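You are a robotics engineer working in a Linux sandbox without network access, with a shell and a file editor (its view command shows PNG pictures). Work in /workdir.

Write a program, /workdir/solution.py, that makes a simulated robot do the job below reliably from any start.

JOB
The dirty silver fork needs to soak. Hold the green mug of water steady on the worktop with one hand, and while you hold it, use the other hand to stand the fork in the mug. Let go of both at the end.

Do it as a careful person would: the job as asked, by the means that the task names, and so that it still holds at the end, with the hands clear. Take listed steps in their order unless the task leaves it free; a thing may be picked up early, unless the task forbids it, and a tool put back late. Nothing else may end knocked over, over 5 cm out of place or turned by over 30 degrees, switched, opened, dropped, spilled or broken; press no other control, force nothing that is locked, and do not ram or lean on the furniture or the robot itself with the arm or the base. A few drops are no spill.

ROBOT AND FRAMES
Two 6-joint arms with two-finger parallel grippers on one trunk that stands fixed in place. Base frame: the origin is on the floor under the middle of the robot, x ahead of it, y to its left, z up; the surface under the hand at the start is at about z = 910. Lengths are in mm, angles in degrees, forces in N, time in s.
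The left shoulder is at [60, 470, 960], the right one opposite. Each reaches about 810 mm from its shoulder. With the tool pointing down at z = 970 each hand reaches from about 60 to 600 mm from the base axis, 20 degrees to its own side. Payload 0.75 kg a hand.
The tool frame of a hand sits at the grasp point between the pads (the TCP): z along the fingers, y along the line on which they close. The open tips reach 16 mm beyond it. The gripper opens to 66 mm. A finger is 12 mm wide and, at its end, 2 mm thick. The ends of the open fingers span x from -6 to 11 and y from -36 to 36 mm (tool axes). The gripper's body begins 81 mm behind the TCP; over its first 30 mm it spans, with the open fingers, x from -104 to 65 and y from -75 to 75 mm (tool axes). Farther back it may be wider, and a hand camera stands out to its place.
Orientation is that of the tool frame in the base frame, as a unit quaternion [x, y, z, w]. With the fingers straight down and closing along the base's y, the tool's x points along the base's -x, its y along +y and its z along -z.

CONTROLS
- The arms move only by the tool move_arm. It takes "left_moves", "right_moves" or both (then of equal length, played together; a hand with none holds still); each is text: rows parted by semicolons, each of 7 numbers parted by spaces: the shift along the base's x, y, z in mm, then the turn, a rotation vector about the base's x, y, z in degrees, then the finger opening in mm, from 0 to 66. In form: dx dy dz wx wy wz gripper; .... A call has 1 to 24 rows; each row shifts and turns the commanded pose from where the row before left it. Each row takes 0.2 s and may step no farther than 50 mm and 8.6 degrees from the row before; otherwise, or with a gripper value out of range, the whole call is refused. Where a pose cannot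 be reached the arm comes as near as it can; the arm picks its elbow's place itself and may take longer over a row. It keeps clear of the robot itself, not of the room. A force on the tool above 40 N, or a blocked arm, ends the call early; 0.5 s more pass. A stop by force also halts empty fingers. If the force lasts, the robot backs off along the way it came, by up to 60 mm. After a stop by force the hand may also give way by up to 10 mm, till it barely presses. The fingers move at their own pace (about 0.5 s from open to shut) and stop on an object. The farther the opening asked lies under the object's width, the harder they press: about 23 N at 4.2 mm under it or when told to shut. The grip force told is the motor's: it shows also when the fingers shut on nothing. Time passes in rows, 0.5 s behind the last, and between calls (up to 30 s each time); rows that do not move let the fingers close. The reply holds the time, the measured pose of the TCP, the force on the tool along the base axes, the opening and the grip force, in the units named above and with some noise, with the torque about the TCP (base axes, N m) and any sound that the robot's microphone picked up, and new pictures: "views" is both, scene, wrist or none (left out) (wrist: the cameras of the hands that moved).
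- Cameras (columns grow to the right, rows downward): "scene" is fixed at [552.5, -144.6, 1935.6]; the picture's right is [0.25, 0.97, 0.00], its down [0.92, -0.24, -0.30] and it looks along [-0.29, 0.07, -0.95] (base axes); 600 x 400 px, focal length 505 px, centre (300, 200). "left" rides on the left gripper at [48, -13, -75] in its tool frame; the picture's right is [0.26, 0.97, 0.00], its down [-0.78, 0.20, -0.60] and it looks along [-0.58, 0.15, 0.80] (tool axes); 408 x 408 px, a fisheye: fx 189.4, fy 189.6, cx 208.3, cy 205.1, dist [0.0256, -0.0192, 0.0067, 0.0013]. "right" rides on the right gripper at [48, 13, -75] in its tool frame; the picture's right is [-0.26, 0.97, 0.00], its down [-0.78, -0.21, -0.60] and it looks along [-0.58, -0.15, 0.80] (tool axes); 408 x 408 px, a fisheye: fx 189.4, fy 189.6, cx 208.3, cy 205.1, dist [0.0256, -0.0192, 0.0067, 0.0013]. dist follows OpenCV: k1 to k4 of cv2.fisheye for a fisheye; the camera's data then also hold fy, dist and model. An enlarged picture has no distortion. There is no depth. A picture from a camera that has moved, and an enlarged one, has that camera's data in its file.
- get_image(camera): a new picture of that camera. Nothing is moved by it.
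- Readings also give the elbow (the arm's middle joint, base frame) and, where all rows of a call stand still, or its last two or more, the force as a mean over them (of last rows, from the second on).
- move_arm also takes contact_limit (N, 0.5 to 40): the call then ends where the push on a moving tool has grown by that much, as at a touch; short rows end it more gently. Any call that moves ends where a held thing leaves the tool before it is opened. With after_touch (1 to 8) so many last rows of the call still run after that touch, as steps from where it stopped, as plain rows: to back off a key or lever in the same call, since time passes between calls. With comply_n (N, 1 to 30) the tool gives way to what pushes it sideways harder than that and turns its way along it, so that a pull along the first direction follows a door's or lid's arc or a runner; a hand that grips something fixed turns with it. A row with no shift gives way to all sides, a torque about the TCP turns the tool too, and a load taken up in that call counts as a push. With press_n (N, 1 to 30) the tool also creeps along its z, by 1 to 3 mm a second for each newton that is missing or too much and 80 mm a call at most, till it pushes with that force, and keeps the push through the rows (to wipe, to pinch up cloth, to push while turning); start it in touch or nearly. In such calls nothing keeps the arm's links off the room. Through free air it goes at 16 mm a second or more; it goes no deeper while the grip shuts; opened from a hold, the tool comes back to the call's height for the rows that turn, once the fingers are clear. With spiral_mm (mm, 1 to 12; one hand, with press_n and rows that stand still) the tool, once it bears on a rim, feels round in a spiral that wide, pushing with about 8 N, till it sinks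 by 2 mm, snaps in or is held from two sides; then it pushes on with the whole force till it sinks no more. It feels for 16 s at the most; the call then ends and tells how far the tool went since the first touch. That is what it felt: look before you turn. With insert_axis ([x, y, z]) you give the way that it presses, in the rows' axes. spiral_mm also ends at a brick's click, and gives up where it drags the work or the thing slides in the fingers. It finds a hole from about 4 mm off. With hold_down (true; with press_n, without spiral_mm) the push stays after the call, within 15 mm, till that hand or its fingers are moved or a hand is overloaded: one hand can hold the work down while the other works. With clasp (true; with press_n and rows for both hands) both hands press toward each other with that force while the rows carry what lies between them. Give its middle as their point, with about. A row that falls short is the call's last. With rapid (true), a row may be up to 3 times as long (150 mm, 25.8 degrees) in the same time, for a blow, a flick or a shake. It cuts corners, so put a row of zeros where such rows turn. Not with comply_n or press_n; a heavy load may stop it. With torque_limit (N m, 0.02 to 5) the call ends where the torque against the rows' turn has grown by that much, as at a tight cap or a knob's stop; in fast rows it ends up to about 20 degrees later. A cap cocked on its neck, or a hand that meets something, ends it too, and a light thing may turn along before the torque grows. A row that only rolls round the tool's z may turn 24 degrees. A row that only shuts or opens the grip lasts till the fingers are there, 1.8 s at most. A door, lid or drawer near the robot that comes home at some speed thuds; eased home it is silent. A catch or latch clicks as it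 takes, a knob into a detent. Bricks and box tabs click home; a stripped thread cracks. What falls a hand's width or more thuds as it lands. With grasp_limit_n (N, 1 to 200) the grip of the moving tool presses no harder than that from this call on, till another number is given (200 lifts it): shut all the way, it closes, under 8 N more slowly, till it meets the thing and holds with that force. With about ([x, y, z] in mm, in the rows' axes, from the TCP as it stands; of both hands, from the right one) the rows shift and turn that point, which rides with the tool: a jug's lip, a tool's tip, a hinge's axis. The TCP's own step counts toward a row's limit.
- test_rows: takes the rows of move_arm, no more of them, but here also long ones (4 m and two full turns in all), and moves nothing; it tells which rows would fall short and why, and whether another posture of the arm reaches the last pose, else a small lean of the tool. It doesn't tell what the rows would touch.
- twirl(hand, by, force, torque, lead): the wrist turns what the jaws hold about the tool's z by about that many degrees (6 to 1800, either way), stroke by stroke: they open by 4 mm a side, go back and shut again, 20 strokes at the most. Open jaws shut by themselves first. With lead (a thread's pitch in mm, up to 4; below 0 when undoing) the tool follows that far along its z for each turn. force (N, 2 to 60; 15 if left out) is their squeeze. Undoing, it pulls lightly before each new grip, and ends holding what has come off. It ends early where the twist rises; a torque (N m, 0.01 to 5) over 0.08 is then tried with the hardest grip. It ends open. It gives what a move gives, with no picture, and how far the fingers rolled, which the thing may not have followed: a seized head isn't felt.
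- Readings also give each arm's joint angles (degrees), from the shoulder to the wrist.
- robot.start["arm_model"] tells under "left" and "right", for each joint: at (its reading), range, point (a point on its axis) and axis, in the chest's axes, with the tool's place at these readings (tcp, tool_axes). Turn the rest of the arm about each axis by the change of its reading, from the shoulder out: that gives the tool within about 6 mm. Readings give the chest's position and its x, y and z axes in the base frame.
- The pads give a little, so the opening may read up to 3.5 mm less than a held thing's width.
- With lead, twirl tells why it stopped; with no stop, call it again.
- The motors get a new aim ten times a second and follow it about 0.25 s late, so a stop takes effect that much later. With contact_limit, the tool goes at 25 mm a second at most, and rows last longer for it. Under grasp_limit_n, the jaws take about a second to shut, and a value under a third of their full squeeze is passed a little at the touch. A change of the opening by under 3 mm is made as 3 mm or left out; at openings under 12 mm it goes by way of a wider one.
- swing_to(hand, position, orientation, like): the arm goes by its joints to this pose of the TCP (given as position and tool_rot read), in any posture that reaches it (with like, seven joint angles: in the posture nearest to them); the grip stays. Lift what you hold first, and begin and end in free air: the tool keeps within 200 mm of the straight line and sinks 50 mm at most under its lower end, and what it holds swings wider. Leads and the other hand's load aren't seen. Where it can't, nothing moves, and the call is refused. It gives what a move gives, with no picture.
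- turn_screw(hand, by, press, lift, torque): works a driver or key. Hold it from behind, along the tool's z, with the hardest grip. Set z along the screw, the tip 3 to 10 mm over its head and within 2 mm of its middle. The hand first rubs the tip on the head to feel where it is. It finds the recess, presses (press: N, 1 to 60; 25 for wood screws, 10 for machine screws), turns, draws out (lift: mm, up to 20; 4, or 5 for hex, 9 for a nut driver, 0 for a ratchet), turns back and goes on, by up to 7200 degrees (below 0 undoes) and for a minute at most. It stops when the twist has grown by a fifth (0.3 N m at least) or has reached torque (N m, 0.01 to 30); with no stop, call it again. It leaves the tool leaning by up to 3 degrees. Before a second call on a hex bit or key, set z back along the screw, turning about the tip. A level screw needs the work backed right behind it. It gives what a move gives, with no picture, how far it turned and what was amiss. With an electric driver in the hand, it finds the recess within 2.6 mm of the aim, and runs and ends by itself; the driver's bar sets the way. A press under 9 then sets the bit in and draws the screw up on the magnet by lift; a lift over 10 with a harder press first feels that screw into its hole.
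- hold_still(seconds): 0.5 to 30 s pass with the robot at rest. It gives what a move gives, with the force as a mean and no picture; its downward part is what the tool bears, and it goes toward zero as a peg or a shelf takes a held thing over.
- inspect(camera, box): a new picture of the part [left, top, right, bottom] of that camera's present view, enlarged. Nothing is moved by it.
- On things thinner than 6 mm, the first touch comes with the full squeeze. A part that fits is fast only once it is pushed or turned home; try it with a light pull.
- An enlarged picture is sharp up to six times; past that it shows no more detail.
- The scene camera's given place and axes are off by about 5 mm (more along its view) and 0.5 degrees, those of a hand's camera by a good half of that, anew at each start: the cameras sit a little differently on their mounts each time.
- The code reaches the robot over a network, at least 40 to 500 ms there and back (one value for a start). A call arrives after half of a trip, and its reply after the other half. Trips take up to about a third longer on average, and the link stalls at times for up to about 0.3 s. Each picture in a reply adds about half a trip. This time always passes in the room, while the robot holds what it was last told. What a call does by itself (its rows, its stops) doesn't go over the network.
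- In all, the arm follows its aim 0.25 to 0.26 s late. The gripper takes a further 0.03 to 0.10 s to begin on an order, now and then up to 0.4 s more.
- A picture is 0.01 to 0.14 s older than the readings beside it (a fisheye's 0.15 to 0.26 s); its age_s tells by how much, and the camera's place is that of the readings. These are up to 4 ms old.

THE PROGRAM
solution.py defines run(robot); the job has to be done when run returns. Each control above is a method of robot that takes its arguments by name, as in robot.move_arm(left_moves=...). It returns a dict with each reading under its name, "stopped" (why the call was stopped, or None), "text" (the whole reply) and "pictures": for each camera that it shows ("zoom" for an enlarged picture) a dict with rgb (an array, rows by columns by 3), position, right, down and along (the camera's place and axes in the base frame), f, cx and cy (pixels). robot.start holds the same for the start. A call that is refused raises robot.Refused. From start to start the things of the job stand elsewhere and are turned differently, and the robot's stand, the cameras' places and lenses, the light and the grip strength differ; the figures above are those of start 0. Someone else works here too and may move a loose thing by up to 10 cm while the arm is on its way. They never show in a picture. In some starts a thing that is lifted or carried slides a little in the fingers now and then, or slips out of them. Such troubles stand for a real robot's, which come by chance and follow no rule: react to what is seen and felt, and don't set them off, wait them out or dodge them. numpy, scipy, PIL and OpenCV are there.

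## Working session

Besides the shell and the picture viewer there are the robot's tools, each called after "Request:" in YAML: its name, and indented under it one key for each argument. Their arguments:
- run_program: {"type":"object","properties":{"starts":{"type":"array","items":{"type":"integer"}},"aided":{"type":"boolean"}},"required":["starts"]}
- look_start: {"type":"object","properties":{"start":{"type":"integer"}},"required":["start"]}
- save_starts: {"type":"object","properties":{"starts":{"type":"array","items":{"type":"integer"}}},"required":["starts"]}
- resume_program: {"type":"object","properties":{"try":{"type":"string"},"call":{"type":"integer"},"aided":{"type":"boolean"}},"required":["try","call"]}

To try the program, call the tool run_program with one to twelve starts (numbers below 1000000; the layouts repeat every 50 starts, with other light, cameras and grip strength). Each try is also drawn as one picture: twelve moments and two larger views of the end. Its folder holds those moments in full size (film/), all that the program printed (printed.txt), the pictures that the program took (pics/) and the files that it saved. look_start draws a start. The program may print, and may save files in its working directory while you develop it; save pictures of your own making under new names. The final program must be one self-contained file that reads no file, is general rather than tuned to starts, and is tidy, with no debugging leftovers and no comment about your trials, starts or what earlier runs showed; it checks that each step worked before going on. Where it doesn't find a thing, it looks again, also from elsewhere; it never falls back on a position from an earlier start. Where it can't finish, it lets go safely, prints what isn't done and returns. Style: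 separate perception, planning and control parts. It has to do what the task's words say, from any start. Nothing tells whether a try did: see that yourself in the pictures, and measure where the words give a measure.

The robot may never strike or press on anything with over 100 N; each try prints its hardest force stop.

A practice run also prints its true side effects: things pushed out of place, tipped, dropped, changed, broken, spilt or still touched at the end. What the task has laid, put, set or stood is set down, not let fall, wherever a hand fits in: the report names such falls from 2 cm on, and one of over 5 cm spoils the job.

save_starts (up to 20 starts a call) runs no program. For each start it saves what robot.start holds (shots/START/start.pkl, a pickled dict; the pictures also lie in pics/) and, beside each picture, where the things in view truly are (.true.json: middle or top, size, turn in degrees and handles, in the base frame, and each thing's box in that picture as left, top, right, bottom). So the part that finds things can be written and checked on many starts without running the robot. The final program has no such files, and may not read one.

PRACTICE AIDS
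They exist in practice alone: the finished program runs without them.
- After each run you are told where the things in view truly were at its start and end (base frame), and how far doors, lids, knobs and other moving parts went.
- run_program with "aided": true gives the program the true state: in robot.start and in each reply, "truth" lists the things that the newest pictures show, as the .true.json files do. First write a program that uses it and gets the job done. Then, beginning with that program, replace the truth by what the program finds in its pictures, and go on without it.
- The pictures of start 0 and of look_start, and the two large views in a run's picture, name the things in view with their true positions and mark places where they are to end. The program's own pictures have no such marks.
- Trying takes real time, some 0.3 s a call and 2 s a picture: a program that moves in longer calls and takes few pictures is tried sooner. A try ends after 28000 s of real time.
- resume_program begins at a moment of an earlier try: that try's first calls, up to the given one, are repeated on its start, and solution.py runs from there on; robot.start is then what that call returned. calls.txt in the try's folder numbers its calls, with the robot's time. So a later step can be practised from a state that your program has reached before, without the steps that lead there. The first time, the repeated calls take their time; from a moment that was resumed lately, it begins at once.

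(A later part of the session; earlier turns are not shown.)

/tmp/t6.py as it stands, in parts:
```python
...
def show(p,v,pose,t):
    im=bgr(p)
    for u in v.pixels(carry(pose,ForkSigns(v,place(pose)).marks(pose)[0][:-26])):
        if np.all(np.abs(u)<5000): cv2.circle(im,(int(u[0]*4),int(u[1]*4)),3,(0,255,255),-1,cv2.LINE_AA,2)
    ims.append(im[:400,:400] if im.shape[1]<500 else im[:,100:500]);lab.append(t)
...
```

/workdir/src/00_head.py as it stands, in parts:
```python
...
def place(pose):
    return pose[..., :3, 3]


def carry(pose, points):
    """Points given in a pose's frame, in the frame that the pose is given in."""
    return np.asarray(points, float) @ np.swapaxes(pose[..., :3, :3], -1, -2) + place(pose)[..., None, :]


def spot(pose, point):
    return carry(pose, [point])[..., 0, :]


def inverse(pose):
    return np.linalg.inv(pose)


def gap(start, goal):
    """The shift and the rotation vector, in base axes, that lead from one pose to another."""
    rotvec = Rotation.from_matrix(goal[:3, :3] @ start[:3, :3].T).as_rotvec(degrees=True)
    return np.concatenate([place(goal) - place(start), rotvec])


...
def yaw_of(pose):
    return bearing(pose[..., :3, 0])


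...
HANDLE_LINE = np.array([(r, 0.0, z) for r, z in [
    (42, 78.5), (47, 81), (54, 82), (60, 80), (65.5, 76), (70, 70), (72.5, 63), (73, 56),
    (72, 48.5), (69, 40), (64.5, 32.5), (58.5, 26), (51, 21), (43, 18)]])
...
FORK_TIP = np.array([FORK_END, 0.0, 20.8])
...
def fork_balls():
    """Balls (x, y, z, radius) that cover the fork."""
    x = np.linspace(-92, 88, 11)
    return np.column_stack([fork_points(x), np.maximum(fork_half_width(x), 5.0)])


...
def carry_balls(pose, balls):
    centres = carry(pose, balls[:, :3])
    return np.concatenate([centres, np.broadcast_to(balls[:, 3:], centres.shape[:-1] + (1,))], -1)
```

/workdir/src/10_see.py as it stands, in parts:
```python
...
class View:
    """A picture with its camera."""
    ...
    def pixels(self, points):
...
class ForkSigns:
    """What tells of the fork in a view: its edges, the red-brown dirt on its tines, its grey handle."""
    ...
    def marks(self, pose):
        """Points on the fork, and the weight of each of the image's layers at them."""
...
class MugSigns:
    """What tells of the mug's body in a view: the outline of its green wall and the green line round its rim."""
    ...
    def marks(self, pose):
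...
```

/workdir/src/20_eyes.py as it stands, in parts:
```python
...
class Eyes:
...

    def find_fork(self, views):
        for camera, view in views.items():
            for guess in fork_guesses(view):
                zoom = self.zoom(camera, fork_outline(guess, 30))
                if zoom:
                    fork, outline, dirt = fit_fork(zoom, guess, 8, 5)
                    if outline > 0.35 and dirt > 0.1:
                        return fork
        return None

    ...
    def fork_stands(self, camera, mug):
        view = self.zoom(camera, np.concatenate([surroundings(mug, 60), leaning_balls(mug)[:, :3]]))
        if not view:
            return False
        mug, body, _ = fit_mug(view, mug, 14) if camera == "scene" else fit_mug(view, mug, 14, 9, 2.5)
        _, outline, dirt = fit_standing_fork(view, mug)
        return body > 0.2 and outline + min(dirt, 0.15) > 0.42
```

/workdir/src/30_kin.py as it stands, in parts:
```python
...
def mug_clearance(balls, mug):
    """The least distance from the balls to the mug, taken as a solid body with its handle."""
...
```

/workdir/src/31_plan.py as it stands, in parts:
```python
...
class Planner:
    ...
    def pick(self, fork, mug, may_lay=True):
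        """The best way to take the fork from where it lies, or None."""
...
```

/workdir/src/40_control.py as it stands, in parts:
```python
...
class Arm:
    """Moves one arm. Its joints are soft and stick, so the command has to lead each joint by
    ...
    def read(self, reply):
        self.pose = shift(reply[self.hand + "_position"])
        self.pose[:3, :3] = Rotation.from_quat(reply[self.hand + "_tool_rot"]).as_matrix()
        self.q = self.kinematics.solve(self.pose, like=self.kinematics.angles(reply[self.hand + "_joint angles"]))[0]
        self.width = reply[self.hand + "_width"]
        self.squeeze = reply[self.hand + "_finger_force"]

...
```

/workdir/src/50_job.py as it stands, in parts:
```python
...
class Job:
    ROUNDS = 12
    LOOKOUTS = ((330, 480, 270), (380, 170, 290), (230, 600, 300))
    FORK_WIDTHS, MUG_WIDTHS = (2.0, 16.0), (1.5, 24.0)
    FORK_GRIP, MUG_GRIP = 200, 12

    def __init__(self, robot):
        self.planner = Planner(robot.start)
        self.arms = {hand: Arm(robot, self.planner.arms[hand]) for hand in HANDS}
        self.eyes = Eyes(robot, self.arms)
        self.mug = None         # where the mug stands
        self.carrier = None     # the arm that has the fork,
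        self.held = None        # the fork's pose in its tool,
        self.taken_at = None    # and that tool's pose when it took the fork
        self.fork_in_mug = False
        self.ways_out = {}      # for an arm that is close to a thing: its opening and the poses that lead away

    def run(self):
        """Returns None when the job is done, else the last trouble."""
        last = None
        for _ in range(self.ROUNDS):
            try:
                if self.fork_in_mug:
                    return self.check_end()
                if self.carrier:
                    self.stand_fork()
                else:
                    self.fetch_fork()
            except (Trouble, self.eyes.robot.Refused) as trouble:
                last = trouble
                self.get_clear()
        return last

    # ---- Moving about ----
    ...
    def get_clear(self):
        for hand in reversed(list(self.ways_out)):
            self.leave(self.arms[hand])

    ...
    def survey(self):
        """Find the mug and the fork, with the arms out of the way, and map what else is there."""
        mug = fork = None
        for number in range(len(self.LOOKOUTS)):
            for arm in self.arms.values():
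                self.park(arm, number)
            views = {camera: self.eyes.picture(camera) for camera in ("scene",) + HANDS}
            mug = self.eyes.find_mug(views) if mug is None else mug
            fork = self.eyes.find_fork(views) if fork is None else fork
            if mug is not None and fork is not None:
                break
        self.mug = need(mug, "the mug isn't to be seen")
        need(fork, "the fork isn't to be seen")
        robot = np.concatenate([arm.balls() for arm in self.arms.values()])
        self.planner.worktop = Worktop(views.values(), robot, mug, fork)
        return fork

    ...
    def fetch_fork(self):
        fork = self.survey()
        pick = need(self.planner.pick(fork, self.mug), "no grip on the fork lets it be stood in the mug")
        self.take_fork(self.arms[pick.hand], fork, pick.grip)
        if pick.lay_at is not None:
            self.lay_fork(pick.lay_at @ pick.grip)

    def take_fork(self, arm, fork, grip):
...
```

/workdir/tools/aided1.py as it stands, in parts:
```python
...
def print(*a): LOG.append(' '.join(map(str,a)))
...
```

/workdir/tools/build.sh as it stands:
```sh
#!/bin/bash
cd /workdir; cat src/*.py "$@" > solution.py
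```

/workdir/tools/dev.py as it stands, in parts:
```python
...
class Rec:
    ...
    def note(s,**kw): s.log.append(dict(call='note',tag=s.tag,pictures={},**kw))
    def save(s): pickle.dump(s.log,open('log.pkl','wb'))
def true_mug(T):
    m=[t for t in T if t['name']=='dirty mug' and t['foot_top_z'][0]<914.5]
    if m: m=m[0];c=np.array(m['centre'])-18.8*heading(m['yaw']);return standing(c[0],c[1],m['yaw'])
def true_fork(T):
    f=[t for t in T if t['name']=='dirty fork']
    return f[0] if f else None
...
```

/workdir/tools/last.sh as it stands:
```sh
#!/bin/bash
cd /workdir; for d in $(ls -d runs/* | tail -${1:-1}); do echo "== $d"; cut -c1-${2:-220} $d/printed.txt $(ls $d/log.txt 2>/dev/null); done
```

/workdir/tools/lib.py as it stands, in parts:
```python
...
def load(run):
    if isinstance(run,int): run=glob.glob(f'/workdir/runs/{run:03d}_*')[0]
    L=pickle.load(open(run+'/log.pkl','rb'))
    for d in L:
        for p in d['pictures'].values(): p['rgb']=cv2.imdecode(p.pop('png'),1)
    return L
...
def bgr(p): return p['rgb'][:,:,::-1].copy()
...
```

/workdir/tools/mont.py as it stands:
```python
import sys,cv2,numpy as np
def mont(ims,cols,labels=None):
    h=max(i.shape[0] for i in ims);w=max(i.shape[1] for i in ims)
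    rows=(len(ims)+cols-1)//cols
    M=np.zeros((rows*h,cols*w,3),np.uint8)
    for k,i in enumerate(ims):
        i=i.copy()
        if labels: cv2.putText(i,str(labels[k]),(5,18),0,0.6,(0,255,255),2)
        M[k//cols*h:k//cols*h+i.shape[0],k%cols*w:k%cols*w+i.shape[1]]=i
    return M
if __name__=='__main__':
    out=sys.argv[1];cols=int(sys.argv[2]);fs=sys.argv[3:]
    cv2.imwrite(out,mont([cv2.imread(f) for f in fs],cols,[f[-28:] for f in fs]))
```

View /workdir/view/v.png

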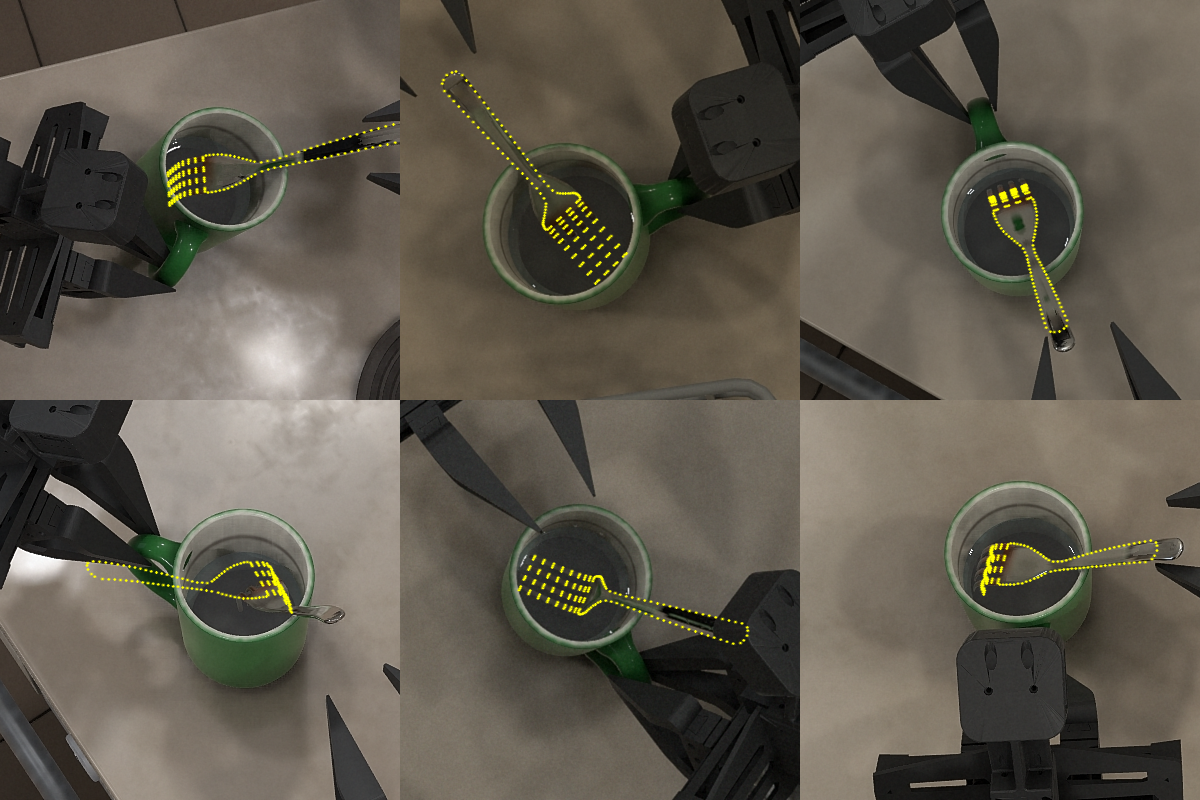

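```bash
cd /workdir && python3 - <<'E'
s=open('src/20_eyes.py').read()
s=s.replace("        return body > 0.2 and outline + min(dirt, 0.15) > 0.42",'        return body > 0.2 and outline + min(dirt, 0.15) > (0.26 if camera == "scene" else 0.42)')
s=s.replace("def find_fork(self, views):","def find_fork(self, views, mug):")
s=s.replace("if outline > 0.35 and dirt > 0.1:","if outline > 0.35 and dirt > 0.1 and mug_clearance(carry_balls(fork, fork_balls()), mug) > -20:")
open('src/20_eyes.py','w').write(s)
s=open('src/50_job.py').read()
s=s.replace("""            fork = self.eyes.find_fork(views) if fork is None else fork
            if mug is not None and fork is not None:
                break
""","""            fork = None if mug is None else self.eyes.find_fork(views, mug)
            if fork is not None:
                break
""")
s=s.replace("""        last = None
        for _ in range(self.ROUNDS):
""","""        troubles = []
        while max(map(troubles.count, troubles), default=0) < self.PATIENCE and self.picks < self.MOST_PICKS:
""").replace("""                last = trouble
                self.get_clear()
        return last
""","""                troubles.append(str(trouble))
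                self.get_clear()
        return troubles[-1] if troubles else "no good grip on the fork was found"
""").replace("    ROUNDS = 12\n","    PATIENCE, MOST_PICKS = 4, 10\n").replace("        self.fork_in_mug = False\n        self.ways_out","        self.picks = 0\n        self.fork_in_mug = False\n        self.ways_out")
s=s.replace("        self.take_fork(self.arms[pick.hand]","        self.picks += 1\n        self.take_fork(self.arms[pick.hand]")
open('src/50_job.py','w').write(s)
E
cat > tools/devrun.py <<'E'
# ---- dev run ----
import time,traceback,functools
LOG=[];CUR={}
def say(*a): LOG.append(' '.join(map(str,a)))
def _tf():
    R=CUR['R']
    if not R.truth: return ''
    f=true_fork(R.truth);m=[t for t in R.truth if t['name']=='dirty mug' and t['foot_top_z'][0]<915]
    tm=true_mug(R.truth)
    return ('| F %d %d %d y%d t%d z%d'%(*f['centre'],f['yaw'],f['tilt'],f['foot_top_z'][0]) if f else '| F-')+(' M-' if tm is None else ' M %d %d y%d'%(*place(tm)[:2],yaw_of(tm)))
def _p(p): return 'None' if p is None else '(%d %d %d y%d)'%(*place(p),yaw_of(p))
def _wrapfit(name):
    f=globals()[name]
    @functools.wraps(f)
    def g(*a,**k):
        r=f(*a,**k);R=CUR['R']
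        d=gap(a[1],r[0]) if name not in('fit_held_fork',) else gap(np.eye(4),inverse(a[2])@r[0])
        if name=='fit_standing_fork': d=d[:0]
        if name=='fit_raised_fork': d[:3]=spot(r[0],FORK_TIP)-spot(a[1],FORK_TIP);CUR['tips']=spot(r[0],FORK_TIP)
        vs=a[0] if isinstance(a[0],list) else [a[0]]
        R.note(fit=name,args=a[1:],kw=k,result=r,views=[(v.index,v.eye,v.axes) for v in vs])
        say('   ',name[4:],[v.index for v in vs],d.round(0).astype(int).tolist(),*[np.round(np.asarray(x,float),2).tolist() for x in r[1:]],('tips '+str(CUR['tips'].round(0)) if name=='fit_raised_fork' else ''),_tf() if name in('fit_raised_fork','fit_standing_fork') else '')
        return r
    globals()[name]=g
for _n in ('fit_mug','fit_fork','fit_held_fork','fit_raised_fork','fit_standing_fork'): _wrapfit(_n)
_vi=View.__init__
def _vinit(s,p): _vi(s,p);s.index=len(CUR['R'].log)-1
View.__init__=_vinit
def _wrap(cls,name,show):
    f=getattr(cls,name)
    def g(s,*a,**k):
        R=CUR['R'];old=R.tag
        if cls is Job: R.tag=name
        t=time.time()
        try: r=f(s,*a,**k)
        except Trouble as e:
            if not getattr(e,'said',0): e.said=1;say('!!',name,e,_tf())
            raise
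        finally: R.tag=old
        m=show(s,a,r)
        if m is not None: say(name,m)
        return r
    setattr(cls,name,g)
def _note(s,**k): CUR['R'].note(**k)
_wrap(Job,'survey',lambda s,a,r:(_note(s,survey=(s.mug,r),heights=s.planner.worktop.heights.astype(np.uint8)),f'fork{_p(r)} mug{_p(s.mug)} front {s.planner.worktop.front} {_tf()}')[1])
_wrap(Job,'find_mug_again',lambda s,a,r:f'{_p(s.mug)} {_tf()}')
_wrap(Job,'take_fork',lambda s,a,r:f'w {a[0].width} {_tf()}')
_wrap(Job,'lay_fork',lambda s,a,r:f'{_tf()}')
_wrap(Job,'approach_mug',lambda s,a,r:f'err {r[1].round(0)}')
_wrap(Job,'hold_mug',lambda s,a,r:f'w {a[0].width} {_tf()}')
_wrap(Job,'lower_fork',lambda s,a,r:'')
_wrap(Job,'check_end',lambda s,a,r:_tf())
_wrap(Planner,'pick',lambda s,a,r:r and f'{r.cost:.1f} {r.hand} {[x if isinstance(x,str) else float(x) for x in r.info]}')
_fin=Planner.finish
def _finish(s,*a,**k):
    r=_fin(s,*a,**k)
    if traceback.extract_stack()[-2].name!='useful_grips': say('finish',r and (round(r.cost,1),r.info))
    return r
Planner.finish=_finish
_send=Arm.send
def _snd(s,steps,**k):
    r=_send(s,steps,**k)
    if r: say('!! stop',s.hand,len(CUR['R'].log)-1,r[:90],'q',s.q.round(0))
    return r
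Arm.send=_snd
_td=Arm.touch_down
def _tdn(s,floor):
    z=place(s.pose)[2];p=s.pose;r=_td(s,floor);say('    touch',r,'moved',gap(p,s.pose).round(0),'above limit',round(place(s.pose)[2]-floor),'w',s.width);return r
Arm.touch_down=_tdn
_run=run
def run(robot):
    R=CUR['R']=Rec(robot);t=time.time();_ji=Job.__init__
    def ji(s,r): _ji(s,r);R.arms=s.arms
    Job.__init__=ji
    try: _run(R)
    except Exception: say(traceback.format_exc());print('EXC',traceback.format_exc()[-300:])
    finally:
        Job.__init__=_ji;say('calls',len(R.log),'real',round(time.time()-t),'clock',[d['clock'] for d in R.log if 'clock' in d][-1]);R.save();open('log.txt','w').write('\n'.join(LOG)+'\n')
E
tools/build.sh tools/dev.py tools/devrun.py && python3 -c "import solution"
```

```text
(no output)
```

Request:
run_program:
  starts: [0,5,7]
  aided: true

```text
start 0: the program ran to its end; ended at 139 s after 62 calls; force stops 0; side effects: none; picture: runs/012_start0/film.png
truly, at the start (base frame, mm): dirty mug middle [410.0, 220.0, 957.0], turned -43.0 degrees; dirty fork middle [447.0, -51.0, 921.0], turned -40.0 degrees; dirty spoon middle [400.0, -283.0, 919.0], turned -90.0 degrees; dirty mug middle [590.0, 362.0, 963.0], turned -90.0 degrees; round trivet middle [588.0, 376.0, 913.0], turned -90.0 degrees; dishwasher program dial middle [290.0, 179.0, 777.0], turned to 0.0 degrees (shut 0.0, open 240.0); cereal bowl middle [635.0, -575.0, 944.0], turned -90.0 degrees; sink stopper middle [335.0, 621.0, 918.0], turned -105.0 degrees; top drawer middle [512.0, -462.0, 779.0], slid to 0.0 (shut 0.0, open 475.0); cucumber end middle [651.0, -575.0, 924.0], turned -90.0 degrees; dirty tumbler middle [590.0, -715.0, 956.0], turned -90.0 degrees
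truly, at the end (base frame, mm): dirty mug middle [414.0, 217.0, 957.0], turned -37.0 degrees; dirty fork middle [426.0, 231.0, 998.0], turned -172.0 degrees; mug coffee top [400.0, 228.0, 917.0], turned -37.0 degrees; sink stopper middle [335.0, 621.0, 918.0], turned -105.0 degrees; dirty spoon middle [400.0, -283.0, 919.0], turned -90.0 degrees; dirty mug middle [590.0, 362.0, 963.0], turned -90.0 degrees; round trivet middle [588.0, 376.0, 913.0], turned -90.0 degrees; cereal bowl middle [635.0, -575.0, 944.0], turned -90.0 degrees; cucumber end middle [651.0, -575.0, 924.0], turned -90.0 degrees; dirty tumbler middle [590.0, -715.0, 956.0], turned -90.0 degrees; top drawer middle [512.0, -462.0, 779.0], slid to 0.0 (shut 0.0, open 475.0)
truly, parts that move: dishwasher program dial turns from 0 (shut) to 240 (open) degrees: 0 at the start, 0 to 0 on the way, 0 at the end; top drawer slides from 0 (shut) to 475 (open) mm: 0 at the start, 0 to 0 on the way, 0 at the end; disposer button slides from 0 (shut) to 6 (open) mm: -0 at the start, -0 to -0 on the way, -0 at the end
Done: the fork stands in the mug, and both hands are clear.

start 5: the program ran to its end; ended at 92 s after 47 calls; force stops 0; side effects: none; picture: runs/012_start5/film.png
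truly, at the start (base frame, mm): dirty mug middle [417.0, 113.0, 957.0], turned -65.0 degrees; dirty fork middle [435.0, -108.0, 921.0], turned -20.0 degrees; mug coffee top [409.0, 129.0, 917.0], turned -65.0 degrees; dirty spoon middle [400.0, -266.0, 919.0], turned -90.0 degrees; dishwasher program dial middle [290.0, 179.0, 777.0], turned to 0.0 degrees (shut 0.0, open 240.0)
truly, at the end (base frame, mm): dirty mug middle [418.0, 113.0, 957.0], turned -61.0 degrees; dirty fork middle [413.0, 165.0, 1010.0], turned -98.0 degrees; mug coffee top [410.0, 129.0, 917.0], turned -61.0 degrees; sink stopper middle [335.0, 621.0, 918.0], turned -105.0 degrees; dirty spoon middle [400.0, -266.0, 919.0], turned -90.0 degrees; dirty mug middle [590.0, 362.0, 963.0], turned -90.0 degrees; round trivet middle [588.0, 376.0, 913.0], turned -90.0 degrees; cereal bowl middle [635.0, -575.0, 944.0], turned -90.0 degrees; cucumber end middle [651.0, -575.0, 924.0], turned -90.0 degrees; dirty tumbler middle [590.0, -715.0, 956.0], turned -90.0 degrees; top drawer middle [512.0, -462.0, 779.0], slid to 0.0 (shut 0.0, open 475.0)
truly, parts that move: dishwasher program dial turns from 0 (shut) to 240 (open) degrees: 0 at the start, 0 to 0 on the way, 0 at the end; top drawer slides from 0 (shut) to 475 (open) mm: 0 at the start, 0 to 0 on the way, 0 at the end; dishwasher start button slides from 0 (shut) to 2 (open) mm: -0 at the start, -0 to -0 on the way, -0 at the end; disposer button slides from 0 (shut) to 6 (open) mm: -0 at the start, -0 to -0 on the way, -0 at the end
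Done: the fork stands in the mug, and both hands are clear.

start 7: the program ran to its end; ended at 128 s after 59 calls; force stops 0; side effects: none; picture: runs/012_start7/film.png
truly, at the start (base frame, mm): dirty mug middle [462.0, 145.0, 957.0], turned 42.0 degrees; dirty fork middle [460.0, -114.0, 921.0], turned -132.0 degrees; mug coffee top [449.0, 133.0, 917.0], turned 42.0 degrees; dirty mug middle [540.0, 312.0, 963.0], turned -90.0 degrees; round trivet middle [538.0, 326.0, 913.0], turned -90.0 degrees; dishwasher program dial middle [240.0, 129.0, 777.0], turned to 0.0 degrees (shut 0.0, open 240.0); dirty spoon middle [265.0, -400.0, 919.0], turned -90.0 degrees
truly, at the end (base frame, mm): dirty mug middle [463.0, 145.0, 957.0], turned 40.0 degrees; dirty fork middle [474.0, 143.0, 998.0], turned -157.0 degrees; mug coffee top [450.0, 134.0, 917.0], turned 40.0 degrees; dirty spoon middle [265.0, -400.0, 919.0], turned -90.0 degrees; sink stopper middle [285.0, 571.0, 918.0], turned -105.0 degrees; dirty mug middle [540.0, 312.0, 963.0], turned -90.0 degrees; round trivet middle [538.0, 326.0, 913.0], turned -90.0 degrees; cereal bowl middle [585.0, -625.0, 944.0], turned -90.0 degrees; dirty dinner plate middle [625.0, -405.0, 922.0], turned -90.0 degrees; cucumber end middle [601.0, -625.0, 924.0], turned -90.0 degrees; dirty tumbler middle [540.0, -765.0, 956.0], turned -90.0 degrees
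truly, parts that move: dishwasher program dial turns from 0 (shut) to 240 (open) degrees: 0 at the start, 0 to 0 on the way, 0 at the end; top drawer slides from 0 (shut) to 475 (open) mm: 0 at the start, 0 to 0 on the way, 0 at the end; disposer button slides from 0 (shut) to 6 (open) mm: -0 at the start, -0 to -0 on the way, -0 at the end
Done: the fork stands in the mug, and both hands are clear.
```

```bash
cd /workdir && tools/last.sh 3 170
```

```text
== runs/012_start0
Done: the fork stands in the mug, and both hands are clear.
    mug [6] [-21, 38, 0, 0, 0, -43] 0.61 0.87  
    fork [8] [3, -1, 0, 0, 0, 0] 0.58 0.41  
survey fork(446 -56 910 y-40) mug(398 226 910 y-42) front 288.0 | F 447 -51 921 y-40 t0 z910 M 396 232 y-43
pick 2.1 left [-40.0, 60.0, 180.0, 0.0, 'T', 165.0, 180.0, 16.0, 46.0, 2.1, 0.0]
    fork [13] [39, 76, 2, -1, -1, 1] 0.17 0.34  
!! take_fork the fork isn't where it was | F 487 34 921 y-41 t0 z910 M 396 232 y-43
    mug [20] [-21, 38, 0, 0, 0, -43] 0.61 0.86  
    fork [22] [0, -1, 0, 0, 0, -1] 0.59 0.41  
survey fork(487 27 910 y-40) mug(398 226 910 y-42) front 288.0 | F 487 34 921 y-41 t0 z910 M 396 232 y-43
pick 2.3 left [-40.0, 75.0, 0.0, 0.0, 'T', 180.0, 180.0, 16.0, 42.0, 2.1, 0.0]
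    fork [26] [-4, -1, 7, 1, 2, -2] 0.6 0.36  
    fork [29] [3, 0, -3, -1, 0, 0] 0.54 0.29  
    touch True moved [ 0.  0. -7. -1. -1.  0.] above limit 21 w 34.0
    held_fork [37] [-4, -2, 2, 1, -2, -1] 0.64 0.17  
take_fork w 8.9 | F 489 33 954 y-42 t1 z942 M 396 232 y-43
    mug [40] [-25, 38, 0, 0, 0, -43] 0.45 0.88  
find_mug_again (398 226 910 y-42) | F 489 33 955 y-42 t1 z943 M 396 232 y-43
finish (np.float64(2.1), ('T', 180, 180, 16, 36, 2.1, 0.0))
    held_fork [44] [1, 0, -3, 0, 0, 0] 0.66 0.11  
    mug [49] [15, -9, -12, -4, -1, 1] 0.42 1.55  
    mug [52] [7, 0, -14, -2, -2, -6] 0.39 1.43  
    mug [54] [0, 0, 0, 0, 0, 0] 0.62 0.87  
    raised_fork [49, 52] [12, -5, 7, -5, 2, -5] [0.56, 0.31] [0.08, 0.24] tips [ 404.  221. 1047.] | F 423 225 1137 y-170 t83 z1038 M 396 232 y-43
approach_mug err [12. -5.  7.]
    mug [59] [8, 2, 3, 0, -1, 8] 0.35 1.6  
    mug [64] [3, -4, 0, 0, 0, 5] 0.52 0.61  
hold_mug w 10.4 | F 422 225 1138 y-168 t83 z1040 M 399 228 y-38
    touch True moved [ 1.  1. -9.  0. -1. -0.] above limit 14 w 8.9
lower_fork 
    mug [80] [0, 0, 0, 0, 0, 1] 0.63 0.93  
    standing_fork [80] [] 0.46 0.03  | F 426 231 998 y-172 t61 z908 M 398 228 y-37
check_end | F 426 231 998 y-172 t61 z908 M 398 228 y-37
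calls 83 real 148 clock 138.2
== runs/012_start5
Done: the fork stands in the mug, and both hands are clear.
    mug [6] [-10, 40, 0, 0, 0, -64] 0.58 0.81  
    fork [8] [5, -3, 0, 0, 0, 0] 0.56 0.49  
survey fork(425 -107 910 y-19) mug(401 127 910 y-64) front 280.0 | F 435 -108 921 y-20 t0 z910 M 409 130 y-65
pick 0.9 left [-40.0, 48.0, 0.0, -5.0, 'H', 165.0, 180.0, 16.0, 48.0, 0.3, 0.0]
    fork [13] [31, 18, -8, 2, 1, 2] 0.43 0.08  
    fork [16] [3, -5, -5, 0, -2, -1] 0.55 0.15  
    touch True moved [ 0.  0. -0.  0. -0. -0.] above limit 33 w 34.0
    held_fork [22] [-1, -2, -6, 0, 4, 0] 0.44 0.03  
take_fork w 8.1 | F 433 -105 957 y-20 t1 z945 M 409 130 y-65
    mug [25] [-10, 40, 0, 0, 0, -64] 0.57 0.84  
find_mug_again (401 127 910 y-64) | F 433 -105 957 y-20 t1 z946 M 409 130 y-65
finish (np.float64(0.3), ('H', 75, 0, 16, 48, 0.3, 0.0))
    held_fork [29] [-4, 0, -6, 2, 7, -1] 0.42 0.06  
    mug [33] [1, 0, -3, -1, 2, -2] 0.4 1.58  
    mug [36] [7, -3, 2, 0, 2, -2] 0.47 0.64  
    mug [38] [0, 0, 0, 0, 0, 0] 0.59 0.87  
    raised_fork [33, 36] [-4, -16, 12, -5, -1, 6] [0.45, 0.22] [0.28, 0.49] tips [ 400.  117. 1049.] | F 411 155 1140 y-98 t118 z1049 M 409 130 y-65
approach_mug err [ -4. -16.  12.]
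    mug [42] [0, 0, 1, 0, 0, 0] 0.47 0.62  
    mug [46] [1, 0, 0, 0, 0, 2] 0.53 -0.58  
hold_mug w 14.4 | F 410 155 1140 y-98 t118 z1049 M 408 129 y-61
    touch True moved [ 0. -1. -1. -1. -0.  0.] above limit 20 w 8.1
lower_fork 
    mug [61] [0, 0, 0, 0, 0, 1] 0.62 0.84  
    standing_fork [61] [] 0.27 0.32  | F 413 165 1010 y-98 t115 z917 M 408 129 y-61
check_end | F 413 165 1010 y-98 t115 z917 M 408 129 y-61
calls 64 real 111 clock 92.1
== runs/012_start7
Done: the fork stands in the mug, and both hands are clear.
    mug [6] [-41, -32, 0, 0, 0, 42] 0.61 1.27  
    fork [8] [0, 1, 0, 0, 0, 1] 0.59 0.44  
survey fork(466 -112 910 y-131) mug(451 132 910 y42) front 240.0 | F 460 -114 921 y-132 t0 z910 M 448 132 y42
pick 4.2 right [-40.0, 105.0, 180.0, 0.0, 'W', 255.0, 90.0, 16.0, 16.0, 1.8, 1.4]
    fork [12] [-6, -5, 1, 0, 1, 0] 0.55 0.37  
    fork [15] [1, -2, 0, 1, -2, -1] 0.52 0.12  
    touch True moved [  0.  -1. -12.   1.  -1.  -0.] above limit 21 w 34.1
    held_fork [23] [-3, 1, 1, 1, -3, -1] 0.77 0.05  
take_fork w 8.5 | F 462 -115 960 y-133 t0 z948 M 448 132 y42
    mug [26] [-41, -32, 0, 0, 0, 42] 0.61 1.25  
find_mug_again (451 132 910 y42) | F 463 -114 960 y-133 t0 z949 M 448 132 y42
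finish (np.float64(7.9), ('H', 225, 140, 16, 29, 6.4, 1.4))
    held_fork [31] [-4, 1, -2, 1, 1, 1] 0.72 0.05  
    mug [35] [-3, 0, 6, 1, -1, -1] 0.43 1.41  
    mug [38] [-5, 4, 6, 0, 0, 0] 0.35 1.04  
    mug [40] [0, 0, 0, 0, 0, 0] 0.43 1.18  
    raised_fork [35, 38] [-18, -1, -8, -4, 2, 4] [0.37, 0.38] [0.45, 0.51] tips [ 429.  128. 1032.] | F 454 138 1126 y-171 t80 z1028 M 448 132 y42
    mug [44] [3, 1, 10, 0, -2, 2] 0.42 1.72  
    mug [47] [-4, 7, -2, 1, 0, 0] 0.34 1.16  
    mug [51] [-5, 4, 5, 0, 0, 0] 0.36 1.09  
    mug [53] [0, 0, 0, 0, 0, 0] 0.43 1.2  
    raised_fork [35, 38, 44, 47, 51] [-18, -2, -7, -1, 2, 7] [0.32, 0.37, 0.52, 0.45, 0.35] [0.3, 0.52, 0.17, 0.24, 0.41] tips [ 429.  128. 1033.] | F 454 136 1131 y-171 
approach_mug err [-18.  -2.  -7.]
    mug [59] [0, 0, -1, 1, 0, 1] 0.35 1.1  
    mug [63] [0, 0, 0, 0, 0, -1] 0.44 -0.0  
hold_mug w 13.8 | F 454 135 1134 y-172 t81 z1035 M 448 132 y40
    touch True moved [-1. -1. -5.  1. -1. -0.] above limit 16 w 8.5
lower_fork 
    mug [78] [0, 0, 0, 0, 0, 0] 0.65 0.43  
    standing_fork [78] [] 0.4 0.06  | F 474 143 998 y-157 t61 z908 M 448 132 y40
check_end | F 474 143 998 y-157 t61 z908 M 448 132 y40
calls 81 real 155 clock 127.1
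```

View /workdir/runs/012_start7/film.png

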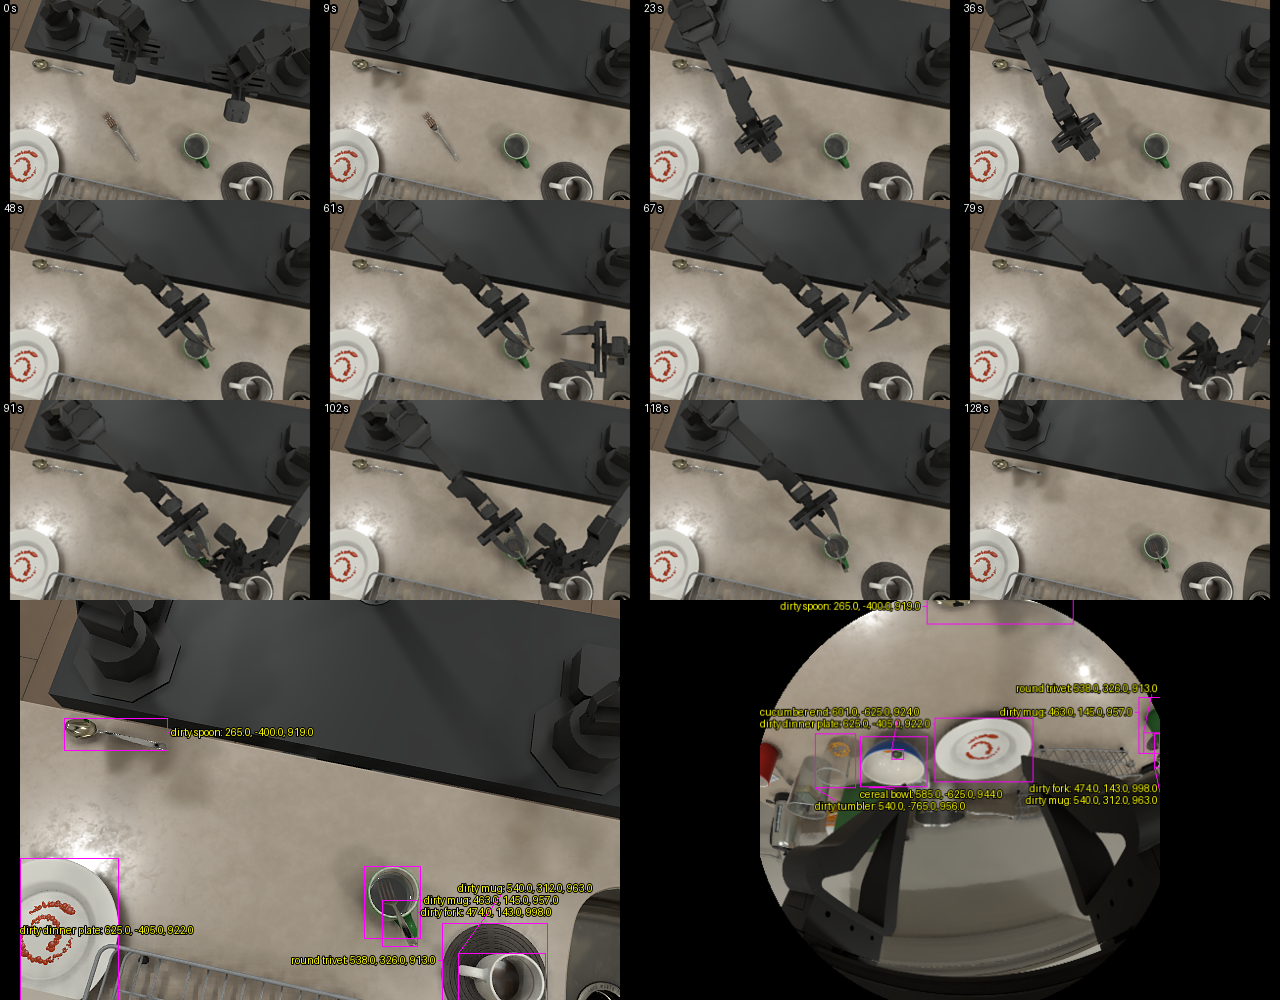

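```bash
cd /workdir && cat > tools/fits.py <<'E'
# usage: fits.py RUN:idx,idx ...   draws the fits made on the pictures with those log indices
exec(open('/workdir/tools/lib.py').read())
ims=[];lab=[]
for arg in sys.argv[1:]:
    run,idx=arg.split(':');L=load('/workdir/runs/'+run)
    for i in map(int,idx.split(',')):
        p=list(L[i]['pictures'].values())[0];im=bgr(p)
        for d in L:
            for (k,eye,axes) in d.get('views',[]):
                if k!=i: continue
                v=View(p);v.eye,v.axes=eye,axes;pose=d['result'][0]
                if d['fit']=='fit_held_fork': pose=d['args'][0]@pose
                if d['fit']=='fit_mug': pts=np.concatenate([MugSigns(v,place(pose)).marks(pose)[0],HANDLE_LINE]);col=(255,0,255)
                else: pts=ForkSigns(v,place(pose)).marks(pose)[0][:-26:1];col=(0,255,255)
                for u in v.pixels(carry(pose,pts)):
                    if np.all(np.abs(u)<5000): cv2.circle(im,(int(u[0]*4),int(u[1]*4)),3,col,-1,cv2.LINE_AA,2)
        ims.append(im[:400,:400] if im.shape[1]<500 else (im[:,100:500] if 'zoom' in L[i]['pictures'] else cv2.resize(im,(400,267))));lab.append(f'{run[9:]}:{i}')
cv2.imwrite('/workdir/view/v.png',mont(ims,min(4,len(ims)),lab))
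E
python3 tools/fits.py 012_start5:13,16,22,29,33,36 012_start0:49,52 012_start7:35,38,44,47
```

```text
(no output)
```

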